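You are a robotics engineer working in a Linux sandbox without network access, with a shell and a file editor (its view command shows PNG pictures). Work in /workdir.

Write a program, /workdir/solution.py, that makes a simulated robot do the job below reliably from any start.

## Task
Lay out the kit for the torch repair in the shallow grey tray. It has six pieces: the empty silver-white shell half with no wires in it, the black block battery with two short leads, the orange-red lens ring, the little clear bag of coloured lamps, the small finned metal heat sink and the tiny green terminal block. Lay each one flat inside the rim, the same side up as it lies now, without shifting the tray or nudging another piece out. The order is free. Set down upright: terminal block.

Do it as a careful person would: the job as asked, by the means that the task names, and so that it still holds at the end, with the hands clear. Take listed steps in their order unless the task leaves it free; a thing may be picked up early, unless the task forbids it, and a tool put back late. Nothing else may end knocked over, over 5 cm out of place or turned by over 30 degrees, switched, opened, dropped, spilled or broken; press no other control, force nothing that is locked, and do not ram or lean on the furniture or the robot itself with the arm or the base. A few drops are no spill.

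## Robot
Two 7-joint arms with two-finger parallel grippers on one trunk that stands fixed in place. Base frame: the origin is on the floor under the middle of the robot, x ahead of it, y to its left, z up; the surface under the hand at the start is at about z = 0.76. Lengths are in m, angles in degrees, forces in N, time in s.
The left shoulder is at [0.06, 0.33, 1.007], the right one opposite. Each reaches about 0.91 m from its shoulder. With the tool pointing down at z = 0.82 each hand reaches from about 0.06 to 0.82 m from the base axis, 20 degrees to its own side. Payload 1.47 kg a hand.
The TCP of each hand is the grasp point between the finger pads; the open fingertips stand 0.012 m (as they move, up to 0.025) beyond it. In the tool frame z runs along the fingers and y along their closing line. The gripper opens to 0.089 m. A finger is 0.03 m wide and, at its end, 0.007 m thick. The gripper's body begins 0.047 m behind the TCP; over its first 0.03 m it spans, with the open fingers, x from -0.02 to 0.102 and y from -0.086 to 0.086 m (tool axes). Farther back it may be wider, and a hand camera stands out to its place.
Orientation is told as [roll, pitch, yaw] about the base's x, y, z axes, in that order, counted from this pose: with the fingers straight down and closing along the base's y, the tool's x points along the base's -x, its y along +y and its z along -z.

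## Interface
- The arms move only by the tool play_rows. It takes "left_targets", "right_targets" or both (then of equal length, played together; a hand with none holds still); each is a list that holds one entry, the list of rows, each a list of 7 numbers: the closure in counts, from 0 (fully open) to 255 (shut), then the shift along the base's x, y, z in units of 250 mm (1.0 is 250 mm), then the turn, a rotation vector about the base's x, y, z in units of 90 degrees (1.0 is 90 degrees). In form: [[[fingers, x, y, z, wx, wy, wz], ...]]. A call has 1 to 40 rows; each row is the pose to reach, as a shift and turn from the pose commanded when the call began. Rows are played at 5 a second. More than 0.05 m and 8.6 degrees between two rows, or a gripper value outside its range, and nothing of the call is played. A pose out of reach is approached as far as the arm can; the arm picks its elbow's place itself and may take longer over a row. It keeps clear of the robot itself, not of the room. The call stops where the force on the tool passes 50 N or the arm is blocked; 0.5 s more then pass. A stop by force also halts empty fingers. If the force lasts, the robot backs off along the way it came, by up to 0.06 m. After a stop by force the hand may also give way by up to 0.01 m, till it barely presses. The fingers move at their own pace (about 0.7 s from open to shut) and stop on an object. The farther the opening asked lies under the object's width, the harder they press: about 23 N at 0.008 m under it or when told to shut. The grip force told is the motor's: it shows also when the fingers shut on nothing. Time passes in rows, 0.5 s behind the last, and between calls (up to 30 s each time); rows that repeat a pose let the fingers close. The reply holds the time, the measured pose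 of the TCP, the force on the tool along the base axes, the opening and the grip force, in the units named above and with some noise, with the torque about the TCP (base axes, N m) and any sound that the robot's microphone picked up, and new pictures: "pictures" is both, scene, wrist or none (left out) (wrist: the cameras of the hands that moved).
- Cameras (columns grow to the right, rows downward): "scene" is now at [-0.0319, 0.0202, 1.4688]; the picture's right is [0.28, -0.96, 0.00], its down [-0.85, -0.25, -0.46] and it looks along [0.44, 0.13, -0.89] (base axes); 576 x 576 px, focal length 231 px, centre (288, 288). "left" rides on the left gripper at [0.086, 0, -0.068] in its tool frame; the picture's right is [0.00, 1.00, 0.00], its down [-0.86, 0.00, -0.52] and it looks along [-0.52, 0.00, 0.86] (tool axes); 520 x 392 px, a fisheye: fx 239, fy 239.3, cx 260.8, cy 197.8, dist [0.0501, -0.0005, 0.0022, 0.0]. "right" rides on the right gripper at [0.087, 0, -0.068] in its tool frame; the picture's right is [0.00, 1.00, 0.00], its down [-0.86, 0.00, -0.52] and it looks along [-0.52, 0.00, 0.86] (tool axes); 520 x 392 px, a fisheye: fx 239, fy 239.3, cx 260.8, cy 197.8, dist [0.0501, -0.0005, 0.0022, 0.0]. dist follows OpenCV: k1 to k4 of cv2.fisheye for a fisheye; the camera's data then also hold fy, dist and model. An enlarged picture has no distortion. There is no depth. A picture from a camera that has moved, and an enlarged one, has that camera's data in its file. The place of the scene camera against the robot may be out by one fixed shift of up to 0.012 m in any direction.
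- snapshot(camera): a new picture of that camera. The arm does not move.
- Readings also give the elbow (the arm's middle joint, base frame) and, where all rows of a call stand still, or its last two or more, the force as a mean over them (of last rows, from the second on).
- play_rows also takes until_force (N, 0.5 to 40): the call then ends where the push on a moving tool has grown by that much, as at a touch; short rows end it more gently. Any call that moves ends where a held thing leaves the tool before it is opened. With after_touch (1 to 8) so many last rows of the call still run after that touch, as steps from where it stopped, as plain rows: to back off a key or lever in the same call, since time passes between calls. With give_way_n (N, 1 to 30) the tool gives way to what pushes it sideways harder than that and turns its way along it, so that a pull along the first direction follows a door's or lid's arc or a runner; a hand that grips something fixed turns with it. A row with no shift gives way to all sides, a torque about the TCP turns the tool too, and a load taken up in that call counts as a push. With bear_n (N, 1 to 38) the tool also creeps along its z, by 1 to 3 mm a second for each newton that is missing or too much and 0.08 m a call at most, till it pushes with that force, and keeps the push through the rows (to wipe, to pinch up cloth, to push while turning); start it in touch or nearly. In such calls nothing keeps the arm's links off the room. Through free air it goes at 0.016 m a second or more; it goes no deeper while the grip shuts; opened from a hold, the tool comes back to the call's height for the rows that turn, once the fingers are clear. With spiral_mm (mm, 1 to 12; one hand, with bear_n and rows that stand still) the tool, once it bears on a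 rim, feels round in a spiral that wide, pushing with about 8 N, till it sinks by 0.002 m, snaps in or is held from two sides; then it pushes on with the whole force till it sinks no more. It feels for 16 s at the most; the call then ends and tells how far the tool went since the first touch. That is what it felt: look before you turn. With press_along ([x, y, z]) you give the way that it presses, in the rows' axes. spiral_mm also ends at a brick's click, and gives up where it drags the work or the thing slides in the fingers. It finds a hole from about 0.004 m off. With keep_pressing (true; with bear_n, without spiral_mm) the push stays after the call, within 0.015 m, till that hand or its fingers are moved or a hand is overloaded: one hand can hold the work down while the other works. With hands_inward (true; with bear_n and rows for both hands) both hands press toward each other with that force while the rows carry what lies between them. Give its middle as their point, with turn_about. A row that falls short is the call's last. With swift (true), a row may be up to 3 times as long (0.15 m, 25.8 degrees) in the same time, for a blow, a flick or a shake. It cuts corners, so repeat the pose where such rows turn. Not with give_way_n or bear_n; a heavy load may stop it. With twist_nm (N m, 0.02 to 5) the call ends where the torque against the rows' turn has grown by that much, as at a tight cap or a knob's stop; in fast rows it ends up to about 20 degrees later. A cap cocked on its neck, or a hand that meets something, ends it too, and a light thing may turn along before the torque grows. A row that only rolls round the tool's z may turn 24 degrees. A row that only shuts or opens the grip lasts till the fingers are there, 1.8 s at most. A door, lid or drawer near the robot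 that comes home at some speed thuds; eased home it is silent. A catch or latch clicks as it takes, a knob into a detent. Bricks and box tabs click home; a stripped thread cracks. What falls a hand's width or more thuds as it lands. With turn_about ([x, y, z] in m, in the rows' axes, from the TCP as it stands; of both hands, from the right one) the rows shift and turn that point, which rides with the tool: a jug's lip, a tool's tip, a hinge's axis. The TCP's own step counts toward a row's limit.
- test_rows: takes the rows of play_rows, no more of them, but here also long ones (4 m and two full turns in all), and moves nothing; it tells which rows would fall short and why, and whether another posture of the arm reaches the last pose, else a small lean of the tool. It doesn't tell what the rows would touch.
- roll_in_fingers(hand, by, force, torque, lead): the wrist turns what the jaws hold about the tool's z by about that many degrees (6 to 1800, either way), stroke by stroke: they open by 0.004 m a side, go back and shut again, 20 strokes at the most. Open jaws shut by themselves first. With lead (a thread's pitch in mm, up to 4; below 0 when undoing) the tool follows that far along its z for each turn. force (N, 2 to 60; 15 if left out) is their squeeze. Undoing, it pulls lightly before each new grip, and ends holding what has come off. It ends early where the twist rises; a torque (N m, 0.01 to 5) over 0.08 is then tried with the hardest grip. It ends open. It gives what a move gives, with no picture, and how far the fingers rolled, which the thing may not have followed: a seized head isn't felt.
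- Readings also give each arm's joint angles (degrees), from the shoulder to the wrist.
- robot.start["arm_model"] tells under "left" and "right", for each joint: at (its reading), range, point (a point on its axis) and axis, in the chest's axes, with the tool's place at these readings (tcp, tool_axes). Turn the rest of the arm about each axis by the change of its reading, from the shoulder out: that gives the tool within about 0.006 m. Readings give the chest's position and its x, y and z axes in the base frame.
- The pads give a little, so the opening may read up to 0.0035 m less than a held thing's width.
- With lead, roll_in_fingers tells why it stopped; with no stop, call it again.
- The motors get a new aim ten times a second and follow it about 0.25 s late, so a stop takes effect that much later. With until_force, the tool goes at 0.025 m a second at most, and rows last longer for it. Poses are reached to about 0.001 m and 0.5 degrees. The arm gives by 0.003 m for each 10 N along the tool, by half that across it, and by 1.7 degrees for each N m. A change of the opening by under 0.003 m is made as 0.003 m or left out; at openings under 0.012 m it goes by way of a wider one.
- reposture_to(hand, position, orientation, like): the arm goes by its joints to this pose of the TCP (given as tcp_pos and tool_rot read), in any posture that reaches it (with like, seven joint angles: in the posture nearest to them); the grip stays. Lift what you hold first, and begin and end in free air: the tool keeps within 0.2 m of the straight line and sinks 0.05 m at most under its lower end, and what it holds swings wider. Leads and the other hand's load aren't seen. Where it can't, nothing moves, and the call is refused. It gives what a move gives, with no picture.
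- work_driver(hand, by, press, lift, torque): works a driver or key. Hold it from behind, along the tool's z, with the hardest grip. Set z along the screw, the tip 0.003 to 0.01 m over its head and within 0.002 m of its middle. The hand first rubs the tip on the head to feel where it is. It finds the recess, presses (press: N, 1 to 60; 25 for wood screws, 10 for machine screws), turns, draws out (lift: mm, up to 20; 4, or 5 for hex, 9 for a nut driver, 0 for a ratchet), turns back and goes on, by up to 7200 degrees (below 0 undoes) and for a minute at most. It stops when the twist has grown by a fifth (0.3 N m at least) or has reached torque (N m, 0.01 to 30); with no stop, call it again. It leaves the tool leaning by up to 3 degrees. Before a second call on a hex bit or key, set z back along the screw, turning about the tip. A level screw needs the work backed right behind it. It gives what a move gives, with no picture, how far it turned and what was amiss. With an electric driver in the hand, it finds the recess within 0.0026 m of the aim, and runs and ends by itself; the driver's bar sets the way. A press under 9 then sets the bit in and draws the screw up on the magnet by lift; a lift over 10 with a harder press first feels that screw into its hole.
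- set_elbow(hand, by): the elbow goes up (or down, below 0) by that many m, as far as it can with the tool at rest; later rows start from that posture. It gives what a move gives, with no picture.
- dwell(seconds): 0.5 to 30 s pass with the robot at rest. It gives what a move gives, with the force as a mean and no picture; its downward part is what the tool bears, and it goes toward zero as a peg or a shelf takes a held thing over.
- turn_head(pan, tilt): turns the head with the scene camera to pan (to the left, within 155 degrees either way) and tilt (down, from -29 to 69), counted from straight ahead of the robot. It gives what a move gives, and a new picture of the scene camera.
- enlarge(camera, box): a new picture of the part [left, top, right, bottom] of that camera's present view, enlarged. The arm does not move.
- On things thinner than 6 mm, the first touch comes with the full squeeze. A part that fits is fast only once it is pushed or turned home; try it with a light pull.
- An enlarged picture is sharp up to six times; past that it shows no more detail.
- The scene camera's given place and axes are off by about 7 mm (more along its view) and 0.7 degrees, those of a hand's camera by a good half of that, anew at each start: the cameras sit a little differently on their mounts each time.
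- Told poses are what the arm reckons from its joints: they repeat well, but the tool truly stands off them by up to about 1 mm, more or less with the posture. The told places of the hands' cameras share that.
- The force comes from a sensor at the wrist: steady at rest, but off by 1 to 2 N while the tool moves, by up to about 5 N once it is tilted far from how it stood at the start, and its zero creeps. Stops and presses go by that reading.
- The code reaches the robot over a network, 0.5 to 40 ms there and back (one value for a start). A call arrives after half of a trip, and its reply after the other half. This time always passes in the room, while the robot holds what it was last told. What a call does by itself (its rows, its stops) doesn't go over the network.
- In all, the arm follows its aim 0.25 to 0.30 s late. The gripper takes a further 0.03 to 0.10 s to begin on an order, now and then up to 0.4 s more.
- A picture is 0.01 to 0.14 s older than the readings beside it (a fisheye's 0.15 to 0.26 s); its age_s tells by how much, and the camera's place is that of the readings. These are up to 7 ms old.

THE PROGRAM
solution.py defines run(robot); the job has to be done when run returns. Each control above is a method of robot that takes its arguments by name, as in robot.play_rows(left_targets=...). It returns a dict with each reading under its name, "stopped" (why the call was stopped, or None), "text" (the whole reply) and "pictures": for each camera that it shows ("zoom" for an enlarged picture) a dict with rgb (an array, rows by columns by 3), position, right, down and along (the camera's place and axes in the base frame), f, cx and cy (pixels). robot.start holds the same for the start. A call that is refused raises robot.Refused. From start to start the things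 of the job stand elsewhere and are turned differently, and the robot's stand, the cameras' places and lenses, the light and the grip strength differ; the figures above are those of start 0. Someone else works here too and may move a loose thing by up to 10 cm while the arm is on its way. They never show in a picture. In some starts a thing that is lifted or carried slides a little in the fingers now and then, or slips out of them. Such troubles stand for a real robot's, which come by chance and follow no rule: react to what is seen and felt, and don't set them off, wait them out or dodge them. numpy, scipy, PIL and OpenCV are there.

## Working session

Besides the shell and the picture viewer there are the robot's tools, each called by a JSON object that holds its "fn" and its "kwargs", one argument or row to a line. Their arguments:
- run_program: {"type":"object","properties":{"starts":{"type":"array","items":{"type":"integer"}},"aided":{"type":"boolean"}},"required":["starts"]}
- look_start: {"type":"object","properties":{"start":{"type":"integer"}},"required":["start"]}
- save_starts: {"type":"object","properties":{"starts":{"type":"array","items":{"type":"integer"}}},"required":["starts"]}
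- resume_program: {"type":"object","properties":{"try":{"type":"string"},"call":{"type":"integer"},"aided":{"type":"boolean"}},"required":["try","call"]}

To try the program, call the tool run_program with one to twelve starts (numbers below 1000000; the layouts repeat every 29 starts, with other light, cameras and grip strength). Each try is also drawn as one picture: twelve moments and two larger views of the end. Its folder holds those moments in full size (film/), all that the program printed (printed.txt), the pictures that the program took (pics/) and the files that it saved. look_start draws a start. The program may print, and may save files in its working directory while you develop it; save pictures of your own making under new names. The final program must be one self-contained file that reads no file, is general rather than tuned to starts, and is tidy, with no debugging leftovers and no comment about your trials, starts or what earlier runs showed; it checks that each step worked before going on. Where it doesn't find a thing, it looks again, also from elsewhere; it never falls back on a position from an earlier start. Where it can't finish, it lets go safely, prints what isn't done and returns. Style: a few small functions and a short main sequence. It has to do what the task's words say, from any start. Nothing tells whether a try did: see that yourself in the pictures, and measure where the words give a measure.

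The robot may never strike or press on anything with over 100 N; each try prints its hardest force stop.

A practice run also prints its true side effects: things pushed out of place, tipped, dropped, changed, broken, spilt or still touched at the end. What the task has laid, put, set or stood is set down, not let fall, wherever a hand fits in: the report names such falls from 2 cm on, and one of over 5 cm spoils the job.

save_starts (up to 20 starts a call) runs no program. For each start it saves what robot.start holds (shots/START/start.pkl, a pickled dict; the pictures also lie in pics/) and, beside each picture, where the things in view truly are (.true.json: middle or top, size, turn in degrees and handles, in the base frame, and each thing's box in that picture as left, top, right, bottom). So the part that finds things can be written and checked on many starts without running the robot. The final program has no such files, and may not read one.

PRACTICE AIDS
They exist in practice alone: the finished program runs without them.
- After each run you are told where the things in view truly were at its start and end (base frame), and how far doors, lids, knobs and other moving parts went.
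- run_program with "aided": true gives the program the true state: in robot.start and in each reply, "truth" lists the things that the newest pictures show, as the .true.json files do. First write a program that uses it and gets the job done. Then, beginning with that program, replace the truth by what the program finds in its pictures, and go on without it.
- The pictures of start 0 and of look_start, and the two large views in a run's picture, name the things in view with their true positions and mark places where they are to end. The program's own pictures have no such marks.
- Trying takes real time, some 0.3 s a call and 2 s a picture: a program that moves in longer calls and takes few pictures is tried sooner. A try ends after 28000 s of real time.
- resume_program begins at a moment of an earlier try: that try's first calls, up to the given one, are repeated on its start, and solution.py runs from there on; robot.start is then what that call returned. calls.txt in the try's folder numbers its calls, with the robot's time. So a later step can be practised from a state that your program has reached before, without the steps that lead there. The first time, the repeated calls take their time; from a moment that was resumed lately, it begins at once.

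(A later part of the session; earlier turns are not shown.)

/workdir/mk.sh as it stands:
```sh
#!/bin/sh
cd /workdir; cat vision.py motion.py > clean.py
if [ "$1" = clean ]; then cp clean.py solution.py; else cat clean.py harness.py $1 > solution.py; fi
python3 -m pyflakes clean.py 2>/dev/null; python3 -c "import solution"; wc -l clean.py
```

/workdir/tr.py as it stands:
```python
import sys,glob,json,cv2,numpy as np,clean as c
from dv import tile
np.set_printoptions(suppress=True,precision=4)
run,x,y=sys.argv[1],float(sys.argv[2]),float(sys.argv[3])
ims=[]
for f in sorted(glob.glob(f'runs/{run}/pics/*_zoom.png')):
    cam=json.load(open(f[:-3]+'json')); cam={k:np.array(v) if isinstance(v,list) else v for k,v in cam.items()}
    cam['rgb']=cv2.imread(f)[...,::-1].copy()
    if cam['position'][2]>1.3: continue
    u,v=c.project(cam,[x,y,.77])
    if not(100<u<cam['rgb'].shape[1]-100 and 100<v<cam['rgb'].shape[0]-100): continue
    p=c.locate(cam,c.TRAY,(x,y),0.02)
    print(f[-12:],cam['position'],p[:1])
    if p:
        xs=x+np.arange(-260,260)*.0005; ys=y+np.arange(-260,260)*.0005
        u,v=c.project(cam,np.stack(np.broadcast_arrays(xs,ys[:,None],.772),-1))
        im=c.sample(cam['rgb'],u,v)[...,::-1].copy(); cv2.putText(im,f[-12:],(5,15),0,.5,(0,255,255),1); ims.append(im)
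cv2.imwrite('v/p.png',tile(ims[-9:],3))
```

View /workdir/v/p.png

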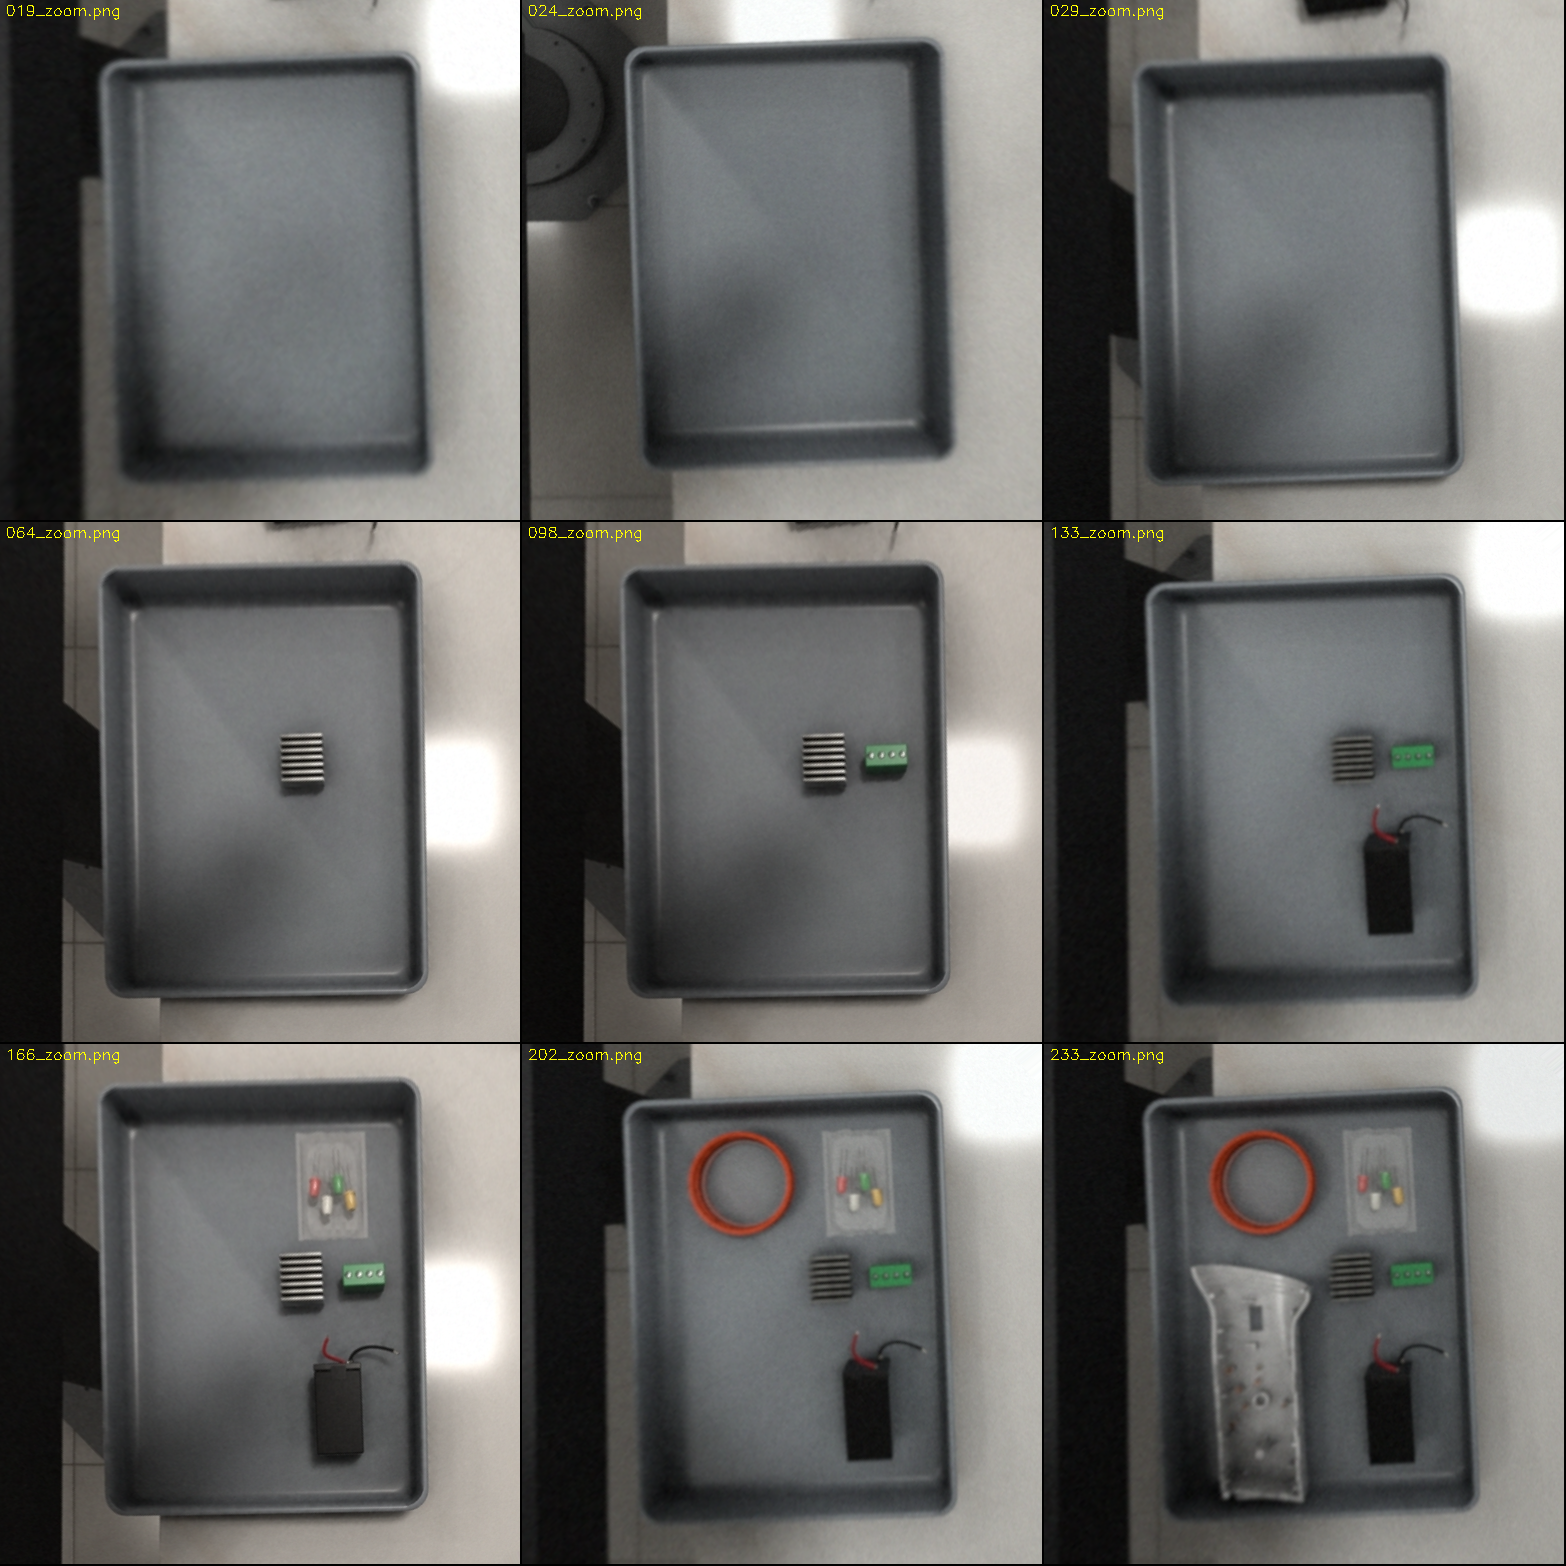

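```bash
cd /workdir && ./mk.sh
```

```text
767 clean.py
```

{"fn": "run_program", "kwargs": {
  "starts": [308],
  "aided": true
}}

```text
start 308: the program ran to its end; ended at 280 s after 220 calls; force stops 0; side effects: none; picture: runs/040_start308/film.png
truly, at the start (base frame, m): lens ring middle [0.78, 0.037, 0.765], turned -90.0 degrees; parts tray top [0.317, 0.106, 0.764], turned -91.0 degrees; upper torch shell middle [0.433, 0.384, 0.771], turned 50.0 degrees; torch battery middle [0.346, -0.036, 0.77], turned -7.0 degrees; small parts bag middle [0.48, -0.121, 0.766], turned 38.0 degrees; used heat sink middle [0.395, -0.165, 0.766], turned -174.0 degrees; terminal block middle [0.464, -0.295, 0.766], turned 65.0 degrees; parts tray middle [0.317, 0.106, 0.772], turned -91.0 degrees; stylus middle [0.57, -0.101, 0.764], turned 75.0 degrees; block battery middle [0.555, -0.279, 0.768], turned 82.0 degrees; circuit board middle [0.655, -0.195, 0.767], turned -84.0 degrees; volume knob middle [0.608, 0.314, 0.771], turned to 70.0 degrees (shut 0.0, open 270.0); phone middle [0.651, 0.236, 0.764], turned -78.0 degrees; bass knob middle [0.604, 0.333, 0.771], turned to -0.0 degrees (shut -135.0, open 135.0); torch reflector middle [0.661, 0.043, 0.777], turned -58.0 degrees; red clip jaw middle [0.68, 0.121, 0.767], turned to -0.0 degrees (shut 0.0, open 14.0)
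truly, at the end (base frame, m): lens ring middle [0.29, 0.045, 0.769], turned -140.0 degrees; parts tray top [0.317, 0.106, 0.764], turned -91.0 degrees; upper torch shell middle [0.29, 0.139, 0.775], turned -92.0 degrees; torch battery middle [0.362, 0.145, 0.774], turned -92.0 degrees; small parts bag middle [0.348, 0.044, 0.77], turned -3.0 degrees; used heat sink middle [0.334, 0.093, 0.77], turned -92.0 degrees; terminal block middle [0.367, 0.092, 0.77], turned 178.0 degrees; torch tail cap middle [0.62, 0.52, 0.844], turned -90.0 degrees; pocket torch switch middle [0.605, 0.52, 0.802], slid to -0.0 (shut 0.0, open 0.006); pocket torch middle [0.62, 0.52, 0.798], turned -90.0 degrees; sponge middle [0.42, 0.9, 0.776]; red probe lead middle [0.607, -0.498, 0.766]; cell tester sliding contact middle [0.64, 0.695, 0.79], slid to 0.0 (shut 0.0, open 0.012)
truly, parts that move: volume knob turns from 0 (shut) to 270 (open) degrees: 70 at the start, 70 to 70 on the way, 70 at the end; bass knob turns from -135 (shut) to 135 (open) degrees: -0 at the start, -0 to -0 on the way, -0 at the end; red clip jaw turns from 0 (shut) to 14 (open) degrees: -0 at the start, -0 to -0 on the way, -0 at the end; pocket torch switch slides from 0 (shut) to 6 (open) mm: -0 at the start, -0 to -0 on the way, -0 at the end; cell tester sliding contact slides from 0 (shut) to 12 (open) mm: 0 at the start, 0 to 0 on the way, 0 at the end; treble knob turns from -135 (shut) to 135 (open) degrees: 50 at the start, 50 to 50 on the way, 50 at the end; phone power button slides from 0 (shut) to 0 (open) mm: -0 at the start, -0 to -0 on the way, -0 at the end; torch slide switch slides from 0 (shut) to 4 (open) mm: 0 at the start, 0 to 0 on the way, 0 at the end
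Setback with the terminal block: the terminal block is not where it was expected
All six pieces lie in the tray.
```

```bash
cd /workdir && grep -v "LOC\|repo" runs/040_start308/log.txt | cut -c1-210 | sed -n 1,130p
```

```text
== FETCH heat sink tray [ 0.3174  0.1072 87.5352] err [ 0.4  1.2 -1.5]
   PLAN heat sink 37 right [ 0.395 -0.165 98.28 ] [  0.334   0.093 177.535] (0, 0)
33 play r 5  [0.3947, -0.165, 0.8201] [0.0, 0.1, 98.5] 0.0889 0.1 [0.2, 0.5, -0.3] [15, -3, 11, 148, 1, 35, 107] 53.7 
37 play r 1  [0.3946, -0.1652, 0.8203] [0.0, 0.1, 98.1] 0.0359 0.0 [0.2, 0.2, -0.1] [15, -3, 11, 148, 1, 35, 108] 56.3 
38 play r 4 F [0.3954, -0.1645, 0.8049] [0.0, -0.1, 96.6] 0.0359 0.0 [-0.3, 0.3, -0.4] [15, 0, 11, 148, 0, 32, 109] 57.6 
42 play r 7 F [0.3956, -0.1647, 0.7847] [0.0, -0.1, 96.1] 0.0359 0.1 [-0.4, 0.0, 0.4] [15, 3, 11, 149, -1, 28, 111] 60.9 stopped in row 7 (right hand): the force on the tool changed by as much as was asked; the
43 play r 1  [0.3953, -0.1649, 0.7869] [0.0, -0.1, 96.6] 0.0359 0.0 [-0.4, 0.0, -0.4] [15, 3, 11, 149, -1, 29, 110] 61.7 
44 play r 1  [0.3953, -0.1649, 0.787] [0.0, -0.1, 96.6] 0.0218 18.8 [-0.3, 0.2, -0.1] [15, 3, 11, 149, -1, 29, 110] 63.1 
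45 play r 4  [0.3955, -0.1647, 0.8251] [-0.1, -0.1, 96.1] 0.0218 19.0 [-0.2, 0.2, -0.6] [15, -4, 11, 148, 1, 36, 109] 64.5 
46 play r 13  [0.3342, 0.0921, 0.8254] [0.1, 0.2, 177.3] 0.0218 19.0 [-0.3, -0.2, -0.7] [31, 19, 27, 120, -13, 44, 69] 67.6 
47 play r 10 F [0.3333, 0.0929, 0.7908] [0.1, 0.2, 177.9] 0.0218 18.7 [-0.2, -0.2, 0.8] [33, 24, 25, 120, -16, 39, 70] 70.3 stopped in row 10 (right hand): the force on the tool changed by as much as was asked;
48 play r 1  [0.3333, 0.0928, 0.7907] [0.1, 0.2, 178.0] 0.0293 0.0 [-0.3, 0.4, 0.1] [33, 24, 25, 120, -16, 39, 70] 71.2 
49 play r 4  [0.3337, 0.0931, 0.8312] [0.1, 0.2, 178.0] 0.0293 0.1 [-0.1, 0.3, -0.2] [32, 19, 27, 119, -12, 44, 68] 72.6 
50 play r 4  [0.3332, 0.0924, 0.9394] [0.1, 0.2, 177.9] 0.0293 0.1 [-0.3, -0.2, -0.3] [30, 9, 29, 112, -5, 60, 63] 73.9 
51 play r 1  [0.3332, 0.0926, 0.9394] [0.1, 0.2, 178.0] 0.0889 0.1 [0.1, 0.2, -0.2] [30, 9, 29, 112, -5, 60, 63] 75.0 
== FETCH terminal block tray [ 0.3174  0.1072 87.5352] err [ 0.4  1.2 -1.5]
   PLAN terminal block 46 right [  0.463  -0.295 247.5  ] [  0.366   0.091 177.535] (0, 0)
62 play r 5  [0.463, -0.2945, 0.8205] [0.1, -0.1, -112.6] 0.0889 0.0 [-0.1, -0.1, 0.1] [17, 2, -12, 142, 0, 36, -63] 85.6 
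PRINT Setback with the terminal block: the terminal block is not where it was expected
66 play r 1  [0.4629, -0.2945, 0.8203] [0.1, -0.1, -112.6] 0.0889 0.1 [-0.1, 0.0, 0.2] [17, 2, -12, 142, 0, 36, -63] 87.7 
67 play r 4  [0.4624, -0.2944, 0.8606] [0.2, -0.1, -112.6] 0.0889 0.0 [-0.5, 0.1, -0.4] [16, -3, -11, 140, -1, 43, -62] 89.0 
== FETCH terminal block tray [ 0.3174  0.1072 87.5352] err [ 0.4  1.2 -1.5]
68 play r 3  [0.4626, -0.2944, 0.9395] [0.2, -0.1, -112.6] 0.0889 0.1 [0.1, 0.1, -0.5] [16, -11, -11, 133, -2, 58, -60] 90.2 
   PLAN terminal block 46 right [ 0.498 -0.389 72.5  ] [  0.366   0.091 177.535] (0, 0)
75 play r 5  [0.4981, -0.389, 0.8204] [0.1, 0.1, 72.6] 0.0889 0.1 [0.2, 0.2, -0.5] [-1, 8, -7, 134, 1, 38, 99] 100.0 
79 play r 1  [0.498, -0.389, 0.8208] [0.0, 0.1, 72.6] 0.0238 0.1 [-0.1, 0.3, -0.5] [-1, 8, -7, 134, 1, 38, 99] 102.7 
80 play r 4 F [0.497, -0.389, 0.8059] [0.1, -0.2, 70.0] 0.0238 0.1 [-0.1, 0.0, 0.0] [-1, 10, -7, 134, 2, 36, 100] 104.0 
84 play r 7 F [0.4976, -0.3894, 0.7853] [0.1, -0.2, 70.0] 0.0238 0.0 [-0.1, -0.3, 0.1] [-1, 13, -6, 135, 3, 32, 100] 107.2 stopped in row 7 (right hand): the force on the tool changed by as much as was asked; t
85 play r 1  [0.4962, -0.3884, 0.7864] [-0.1, 0.3, 70.0] 0.0238 0.0 [-0.1, 0.1, 0.0] [-1, 13, -7, 135, 2, 32, 101] 108.0 
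86 play r 1  [0.4962, -0.3883, 0.7864] [-0.1, 0.3, 70.0] 0.0101 18.6 [-0.1, -0.2, 0.0] [-1, 13, -7, 135, 2, 32, 101] 108.9 
87 play r 4  [0.4962, -0.3892, 0.8255] [0.0, -0.2, 70.0] 0.0101 18.6 [0.0, 0.4, -0.7] [-1, 7, -7, 134, 2, 39, 101] 110.3 
88 play r 22  [0.3825, 0.0738, 0.8261] [0.0, 0.0, 172.8] 0.0101 18.2 [-0.3, 0.3, 0.0] [30, 21, 23, 116, -12, 45, 67] 115.4 
89 play r 1  [0.3668, 0.0909, 0.8249] [0.0, 0.0, 177.6] 0.0101 18.4 [-0.2, 0.3, 0.0] [31, 22, 24, 115, -12, 45, 65] 116.2 
90 play r 10 F [0.3663, 0.0915, 0.7904] [0.0, 0.0, 177.5] 0.0101 18.3 [0.2, 0.3, -0.1] [33, 26, 22, 116, -15, 40, 67] 118.9 stopped in row 10 (right hand): the force on the tool changed by as much as was asked;
91 play r 1  [0.3663, 0.0915, 0.7903] [0.0, 0.0, 177.5] 0.0172 0.1 [0.0, 0.4, 0.0] [33, 26, 22, 116, -15, 40, 67] 119.8 
92 play r 4  [0.366, 0.0906, 0.8301] [0.0, 0.0, 177.5] 0.0172 0.0 [0.1, 0.0, -0.1] [32, 21, 24, 115, -12, 46, 65] 121.2 
93 play r 4  [0.3662, 0.0908, 0.9409] [-0.1, 0.0, 177.5] 0.0172 0.0 [-0.1, 0.1, -0.2] [30, 12, 26, 108, -6, 61, 61] 122.5 
94 play r 1  [0.3663, 0.0909, 0.9406] [0.0, 0.0, 177.5] 0.0889 0.0 [0.0, -0.1, -0.4] [30, 12, 26, 108, -6, 61, 61] 123.9 
== FETCH battery tray [ 0.3174  0.1072 87.5352] err [ 0.4  1.2 -1.5]
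   PLAN battery 36 left [  0.337  -0.044 174.015] [ 0.352  0.153 87.535] (0, 0)
106 play l 5  [0.3372, -0.0429, 0.8197] [0.2, 0.2, 173.9] 0.0889 0.1 [0.5, -0.6, 0.3] [49, 12, 4, 129, -1, 39, 48] 138.0 
110 play l 1  [0.3373, -0.0429, 0.8201] [0.3, 0.2, 174.0] 0.0359 0.0 [0.6, -0.4, 0.3] [49, 12, 4, 129, -1, 39, 48] 140.5 
111 play l 2 F [0.3383, -0.0435, 0.8125] [-0.3, 0.1, 172.9] 0.0359 0.0 [0.4, -0.3, 0.1] [49, 13, 4, 129, -2, 38, 48] 141.4 
115 play l 8 F [0.3389, -0.0429, 0.7846] [0.1, 0.0, 172.9] 0.0359 0.4 [0.0, -0.4, 1.1] [52, 17, 1, 130, 0, 34, 46] 144.9 stopped in row 8 (left hand): the force on the tool changed by as much as was asked; the 
116 play l 1  [0.3379, -0.0438, 0.7867] [0.2, 0.1, 172.9] 0.0359 0.0 [0.3, -0.6, 0.3] [52, 16, 1, 130, 0, 34, 47] 145.6 
117 play l 1  [0.3379, -0.0438, 0.7869] [0.1, 0.1, 172.9] 0.0218 19.6 [0.2, -0.2, 0.4] [52, 16, 1, 130, 0, 34, 47] 146.6 
118 play l 4  [0.3377, -0.0431, 0.8255] [-0.4, 0.0, 172.4] 0.0218 19.3 [0.3, -0.4, -0.3] [52, 12, 2, 128, -1, 41, 46] 147.9 
119 play l 12  [0.3529, 0.1532, 0.8253] [0.4, -0.4, 87.8] 0.0218 18.8 [0.5, -0.7, -0.4] [37, -9, -6, 153, -2, 36, -60] 150.8 
120 play l 10 F [0.3526, 0.1525, 0.796] [-0.1, 0.2, 87.8] 0.0218 19.4 [0.4, -0.6, -0.1] [37, -4, -6, 155, -1, 29, -60] 153.2 stopped in row 9 (left hand): the force on the tool changed by as much as was asked; 
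121 play l 1  [0.3527, 0.1524, 0.7961] [-0.2, 0.2, 87.6] 0.0293 0.0 [0.4, -0.5, 0.0] [37, -4, -6, 155, -1, 29, -61] 154.2 
122 play l 4  [0.3526, 0.1528, 0.8359] [-0.2, 0.2, 87.5] 0.0293 0.0 [0.4, -0.4, -0.1] [37, -12, -6, 154, -2, 38, -60] 155.5 
123 play l 4  [0.3525, 0.1533, 0.941] [-0.3, 0.3, 87.6] 0.0293 0.0 [0.4, -0.4, 0.0] [36, -24, -5, 144, -2, 59, -60] 156.8 
124 play l 1  [0.3526, 0.1532, 0.9405] [-0.2, 0.2, 87.6] 0.0889 0.1 [0.4, -0.4, 0.2] [36, -24, -5, 144, -2, 59, -60] 158.0 
== FETCH bag of lamps tray [ 0.3174  0.1072 87.5352] err [ 0.4  1.2 -1.5]
   PLAN bag of lamps 38 right [  0.482  -0.12  308.187] [  0.348   0.044 267.535] (0, 0)
136 play r 5  [0.4814, -0.1202, 0.8203] [0.1, -0.1, -51.8] 0.0889 0.1 [-0.5, 0.4, 0.0] [19, 13, 7, 128, -3, 40, -100] 173.7 
140 play r 1  [0.4811, -0.1191, 0.8205] [0.1, -0.1, -51.8] 0.0476 0.1 [-0.6, 0.3, -0.1] [19, 13, 8, 128, -3, 40, -100] 177.2 
141 play r 5 F [0.4807, -0.1223, 0.8027] [0.1, -0.1, -51.8] 0.0476 0.1 [-0.2, 0.2, -0.1] [19, 15, 7, 128, -3, 37, -100] 178.7 
145 play r 6 F [0.4809, -0.122, 0.7834] [0.1, -0.1, -51.8] 0.0476 0.2 [0.0, 0.0, 0.6] [19, 18, 7, 129, -4, 34, -99] 182.0 stopped in row 6 (right hand): the force on the tool changed by as much as was asked; th
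146 play r 1  [0.4811, -0.1219, 0.7854] [-0.3, 0.2, -51.8] 0.0476 0.1 [0.1, 0.1, -0.4] [19, 17, 7, 128, -4, 35, -99] 182.7 
147 play r 1  [0.4801, -0.1219, 0.7856] [-0.3, 0.2, -51.8] 0.0304 9.4 [0.0, 0.1, 0.1] [19, 17, 7, 128, -4, 35, -99] 183.9 
148 play r 4  [0.4808, -0.1213, 0.8252] [0.1, -0.1, -51.8] 0.0304 8.4 [0.0, -0.2, 0.1] [18, 12, 8, 128, -3, 40, -100] 185.2 
149 play r 9  [0.3477, 0.0437, 0.8242] [0.1, 0.0, -92.4] 0.0304 9.2 [0.0, -0.1, 0.0] [40, 13, 13, 127, -5, 40, -32] 187.5 
150 play r 10 F [0.3478, 0.0438, 0.7894] [0.1, 0.1, -92.3] 0.0304 9.1 [-0.4, 0.4, 0.0] [40, 17, 12, 128, -6, 35, -30] 190.2 stopped in row 10 (right hand): the force on the tool changed by as much as was asked;
151 play r 1  [0.3479, 0.0438, 0.7894] [0.1, 0.1, -92.8] 0.0374 0.0 [0.0, 0.3, 0.0] [40, 17, 12, 128, -6, 35, -30] 191.1 
152 play r 4  [0.3475, 0.0438, 0.8296] [0.1, 0.1, -92.8] 0.0374 0.1 [0.0, 0.0, -0.1] [39, 12, 14, 127, -4, 41, -32] 192.5 
153 play r 4  [0.3477, 0.0436, 0.9397] [0.1, 0.1, -92.8] 0.0374 0.1 [-0.6, -0.1, -0.4] [38, 2, 15, 119, -1, 59, -34] 193.8 
154 play r 1  [0.3475, 0.0439, 0.9395] [0.1, 0.1, -92.3] 0.0889 0.0 [-0.1, -0.1, 0.2] [38, 2, 15, 120, -1, 58, -35] 195.0 
== FETCH lens ring tray [ 0.3174  0.1072 87.5352] err [ 0.4  1.2 -1.5]
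163 play r 1  [0.6793, -0.0088, 0.9388] [-0.2, 35.1, -152.7] 0.0889 0.0 [-0.7, 0.2, -0.1] [58, 31, -34, 100, 38, 22, -26] 204.1 
   PLAN lens ring 58 left [  0.779   0.036 135.81 ] [ 0.29   0.045 87.535] (30, 0)
167 play l 5  [0.78, 0.0362, 0.8277] [-0.1, 30.1, 135.8] 0.0889 0.1 [0.6, -0.2, 0.2] [19, 54, 2, 69, 21, 30, -40] 211.2 
171 play l 1  [0.7799, 0.0363, 0.8275] [-0.1, 30.1, 135.8] 0.0636 0.1 [0.3, 0.1, 0.5] [19, 54, 2, 69, 20, 30, -40] 213.9 
172 play l 6 F [0.7789, 0.0399, 0.8039] [0.3, 29.8, 136.1] 0.0636 0.1 [0.3, -0.2, 0.6] [18, 56, 3, 69, 21, 29, -41] 215.6 
176 play l 6 F [0.7797, 0.0396, 0.7853] [-0.1, 30.1, 135.8] 0.0636 0.2 [0.3, 0.1, 1.0] [18, 59, 3, 69, 21, 27, -41] 218.6 stopped in row 6 (left hand): the force on the tool changed by as much as was asked; the
177 play l 1  [0.7779, 0.0398, 0.789] [-0.1, 30.1, 135.8] 0.0636 0.0 [0.2, -0.2, 0.7] [18, 58, 3, 70, 21, 27, -41] 219.4 
178 play l 1  [0.7782, 0.0399, 0.7896] [-0.1, 30.1, 135.9] 0.0499 18.1 [0.2, 0.3, 3.4] [18, 58, 3, 70, 21, 27, -41] 221.1 
179 play l 4  [0.7776, 0.0403, 0.8335] [0.2, 29.7, 136.5] 0.0499 18.0 [0.5, -0.3, 0.3] [19, 53, 2, 70, 20, 31, -39] 222.5 
180 play l 22  [0.308, 0.0406, 0.8358] [-0.2, 30.2, 89.4] 0.0499 18.1 [0.3, -0.2, 0.4] [0, -14, 45, 156, 74, 31, -109] 228.2 
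181 play l 1  [0.2902, 0.0491, 0.8358] [0.3, 30.2, 87.6] 0.0499 18.0 [0.5, 0.0, 0.1] [2, -18, 44, 159, 74, 35, -110] 228.9 
182 play l 13 F [0.2901, 0.0483, 0.7933] [-0.2, 29.7, 87.4] 0.0499 17.6 [0.1, 0.0, 0.7] [2, -4, 46, 157, 83, 23, -122] 232.1 stopped in row 13 (left hand): the force on the tool changed by as much as was asked;
183 play l 1  [0.2899, 0.0487, 0.7933] [-0.2, 29.7, 87.4] 0.0573 0.1 [0.0, 0.1, 0.5] [2, -5, 46, 158, 83, 23, -122] 233.1 
184 play l 4  [0.2898, 0.0486, 0.8333] [-0.2, 29.6, 87.4] 0.0573 0.0 [0.0, -0.1, 0.6] [3, -17, 44, 159, 74, 34, -110] 234.4 
185 play l 4  [0.2896, 0.0496, 0.9395] [-0.2, 29.6, 87.4] 0.0573 0.0 [0.3, -0.2, 0.7] [2, -38, 35, 155, 58, 57, -93] 235.8 
186 play l 1  [0.2896, 0.0496, 0.9395] [-0.2, 29.6, 87.4] 0.0889 0.1 [0.2, -0.1, 0.6] [2, -38, 35, 155, 58, 56, -93] 236.7 
== FETCH shell half tray [ 0.3174  0.1072 87.5352] err [ 0.4  1.2 -1.5]
   PLAN shell half 34 left [  0.436   0.384 230.134] [ 0.288  0.139 87.535] (0, 0)
197 play l 5  [0.4363, 0.3831, 0.8195] [0.1, -0.2, -129.9] 0.0889 0.0 [0.3, -0.4, 0.1] [-23, -2, 15, 147, 1, 35, 41] 249.3 
201 play l 1  [0.4363, 0.3838, 0.8201] [0.0, 0.1, -129.8] 0.0526 0.1 [0.1, -0.4, 0.4] [-23, -2, 15, 147, 1, 35, 42] 252.4 
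202 play l 2 F [0.4355, 0.3828, 0.8128] [0.0, 0.1, -130.6] 0.0526 0.0 [0.1, -0.3, 0.4] [-23, -1, 15, 147, 0, 34, 41] 253.3 
206 play l 9 F [0.4365, 0.3832, 0.7826] [0.0, 0.1, -130.6] 0.0526 0.0 [-0.1, -0.3, 1.3] [-22, 4, 14, 148, -2, 28, 43] 257.5 stopped in row 9 (left hand): the force on the tool changed by as much as was asked; t
207 play l 1  [0.4353, 0.383, 0.7855] [0.0, 0.2, -130.6] 0.0526 0.1 [0.2, -0.2, 0.3] [-22, 4, 14, 148, -2, 28, 43] 258.2 
208 play l 1  [0.4354, 0.383, 0.7855] [0.0, 0.2, -130.6] 0.0386 19.4 [0.3, -0.3, 0.2] [-22, 4, 14, 148, -2, 28, 43] 259.2 
209 play l 4  [0.4356, 0.3836, 0.8328] [0.0, -0.4, -131.0] 0.0386 19.2 [0.6, -0.4, -0.1] [-22, -4, 14, 146, 2, 38, 39] 260.5 
210 play l 19  [0.2875, 0.1389, 0.8321] [0.1, 0.3, 87.7] 0.0386 18.6 [0.2, -0.2, 0.3] [21, -21, 21, 162, 12, 39, -61] 264.8 
211 play l 12 F [0.2878, 0.1383, 0.7895] [0.0, 0.0, 87.8] 0.0386 18.3 [0.2, -0.4, 0.2] [20, -12, 23, 164, 10, 28, -59] 267.9 stopped in row 12 (left hand): the force on the tool changed by as much as was asked;
212 play l 1  [0.2878, 0.1384, 0.7894] [0.0, 0.0, 87.8] 0.046 0.1 [0.1, -0.4, 0.2] [20, -12, 23, 164, 10, 28, -59] 269.0 
213 play l 4  [0.2876, 0.1384, 0.8301] [-0.1, 0.0, 87.8] 0.046 0.0 [0.2, -0.3, 0.0] [21, -21, 21, 162, 12, 38, -61] 270.4 
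214 play l 4  [0.2876, 0.1381, 0.9395] [-0.1, 0.1, 87.7] 0.046 0.1 [0.5, -0.4, 0.0] [22, -35, 16, 152, 10, 62, -61] 271.7 
215 play l 1  [0.2877, 0.1381, 0.9393] [0.0, 0.0, 87.8] 0.0889 0.0 [0.4, -0.3, 0.2] [22, -34, 16, 151, 10, 62, -61] 272.9 
PRINT All six pieces lie in the tray.
END heat sink [ 1.3 -0.2 -1. ] tilt 0 [0.764, 0.777]
END terminal block [ 0.9 -1.2 -1. ] tilt 0 [0.764, 0.777]
END battery [ 0.9 -2.  -1. ] tilt 0 [0.764, 0.784]
END bag of lamps [ 0.6  0.9 -2. ] tilt 0 [0.764, 0.776]
END lens ring [1.5 0.9 0. ] tilt 0 [0.764, 0.775]
END shell half [ 2.6 -1.5 -1. ] tilt 0 [0.764, 0.787]
```

```bash
cd /workdir && ./mk.sh clean && python3 tr.py 039_start300 0.339 0.033; cut -c1-220 runs/039_start300/calls.txt | sed -n 30,140p | tr '\n' ';'
```

```text
767 clean.py
019_zoom.png [ 0.3889 -0.0258  1.0198] [array([ 0.3362,  0.0296, 76.3944])]
024_zoom.png [ 0.2716 -0.0243  1.0196] [array([ 0.3343,  0.0342, 75.5986])]
029_zoom.png [0.3983 0.0942 1.0198] [array([ 0.3406,  0.031 , 76.3944])]
065_zoom.png [0.3892 0.1001 1.0208] [array([ 0.34  ,  0.0255, 76.3944])]
099_zoom.png [0.3896 0.1002 1.0206] [array([ 0.34  ,  0.0255, 76.3944])]
133_zoom.png [0.3891 0.1011 1.0203] [array([ 0.34  ,  0.0259, 76.3944])]
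137_zoom.png [0.2507 0.0421 1.0199] [array([ 0.3437,  0.0392, 76.3944])]
142_zoom.png [ 0.3698 -0.0484  1.0204] [array([ 0.3307,  0.0354, 76.3944])]
147_zoom.png [0.2646 0.0292 1.0205] [array([ 0.3434,  0.0392, 76.3944])]
162_zoom.png [0.2889 0.0629 0.8883] []
224_zoom.png [ 0.3953 -0.0307  1.0196] [array([ 0.3368,  0.0286, 76.3944])]
257_zoom.png [0.3892 0.1005 1.0209] [array([ 0.3406,  0.0249, 76.3944])]
291_zoom.png [ 0.3955 -0.0314  1.0193] [array([ 0.3374,  0.0286, 76.3944])]
322_zoom.png [ 0.3953 -0.0306  1.0195] [array([ 0.3374,  0.0286, 76.3944])]
30 48.7 s enlarge;31 52.1 s reposture_to;32 52.2 s test_rows;33 53.7 s play_rows;34 54.7 s dwell;35 54.8 s snapshot;36 55.0 s enlarge;37 56.4 s play_rows;38 57.8 s play_rows;39 58.8 s dwell;40 58.8 s snapshot;41 58.8 s enlarge;42 61.1 s play_rows;43 61.8 s play_rows;44 63.0 s play_rows;45 64.3 s play_rows;46 67.5 s play_rows;47 70.2 s play_rows;48 71.1 s play_rows;49 72.5 s play_rows;50 73.8 s play_rows;51 75.2 s play_rows;52 77.2 s reposture_to;53 78.2 s dwell;54 78.2 s snapshot;55 78.4 s enlarge;56 80.6 s reposture_to;57 81.6 s dwell;58 81.6 s snapshot;59 81.8 s enlarge;60 83.9 s reposture_to;61 83.9 s test_rows;62 85.4 s play_rows;63 86.5 s dwell;64 86.5 s snapshot;65 86.7 s enlarge;66 88.1 s play_rows;67 89.4 s play_rows;68 90.4 s dwell;69 90.5 s snapshot;70 90.5 s enlarge;71 92.6 s play_rows;72 93.4 s play_rows;73 95.1 s play_rows;74 96.4 s play_rows;75 100.0 s play_rows;76 102.7 s play_rows;77 103.7 s play_rows;78 105.0 s play_rows;79 106.4 s play_rows;80 107.8 s play_rows;81 109.7 s reposture_to;82 110.7 s dwell;83 110.8 s snapshot;84 111.0 s enlarge;85 112.6 s reposture_to;86 113.6 s dwell;87 113.6 s snapshot;88 113.8 s enlarge;89 115.9 s reposture_to;90 115.9 s test_rows;91 117.5 s play_rows;92 118.5 s dwell;93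 118.5 s snapshot;94 118.7 s enlarge;95 119.9 s play_rows;96 120.9 s play_rows;97 121.9 s dwell;98 121.9 s snapshot;99 121.9 s enlarge;100 124.3 s play_rows;101 125.1 s play_rows;102 126.0 s play_rows;103 127.4 s play_rows;104 129.9 s play_rows;105 132.6 s play_rows;106 133.6 s play_rows;107 134.9 s play_rows;108 136.3 s play_rows;109 137.7 s play_rows;110 138.9 s reposture_to;111 139.9 s dwell;112 139.9 s snapshot;113 140.2 s enlarge;114 143.7 s reposture_to;115 144.8 s dwell;116 144.8 s snapshot;117 145.0 s enlarge;118 150.8 s reposture_to;119 151.9 s dwell;120 151.9 s snapshot;121 152.1 s enlarge;122 157.9 s reposture_to;123 158.9 s dwell;124 159.0 s snapshot;125 159.1 s enlarge;126 162.3 s reposture_to;127 167.2 s play_rows;128 170.0 s play_rows;129 171.0 s dwell;130 171.0 s snapshot;131 171.2 s enlarge;132 172.8 s play_rows;133 175.9 s reposture_to;134 180.9 s play_rows;135 183.6 s play_rows;136 184.7 s dwell;137 184.7 s snapshot;138 184.9 s enlarge;139 186.2 s play_rows;140 191.6 s reposture_to;
```

View /workdir/runs/039_start300/film.png

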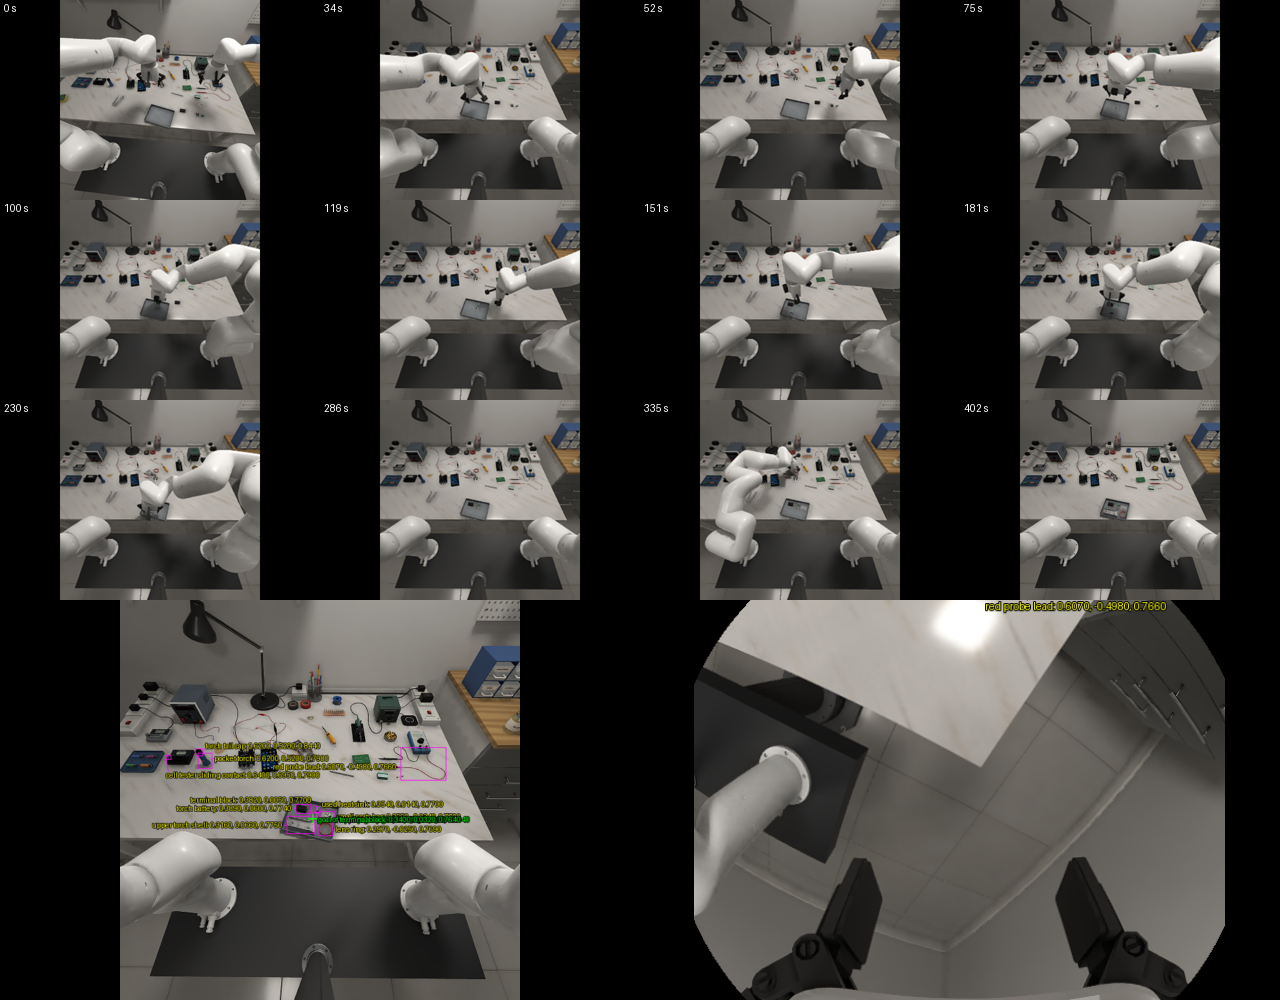

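```bash
cd /workdir && sed -i 's/tile(ims\[-9:\],3)/tile(ims[int(sys.argv[4]):int(sys.argv[4])+9],3)/' tr.py && python3 tr.py 039_start300 0.339 0.033 3 >/dev/null
```

```text
(no output)
```

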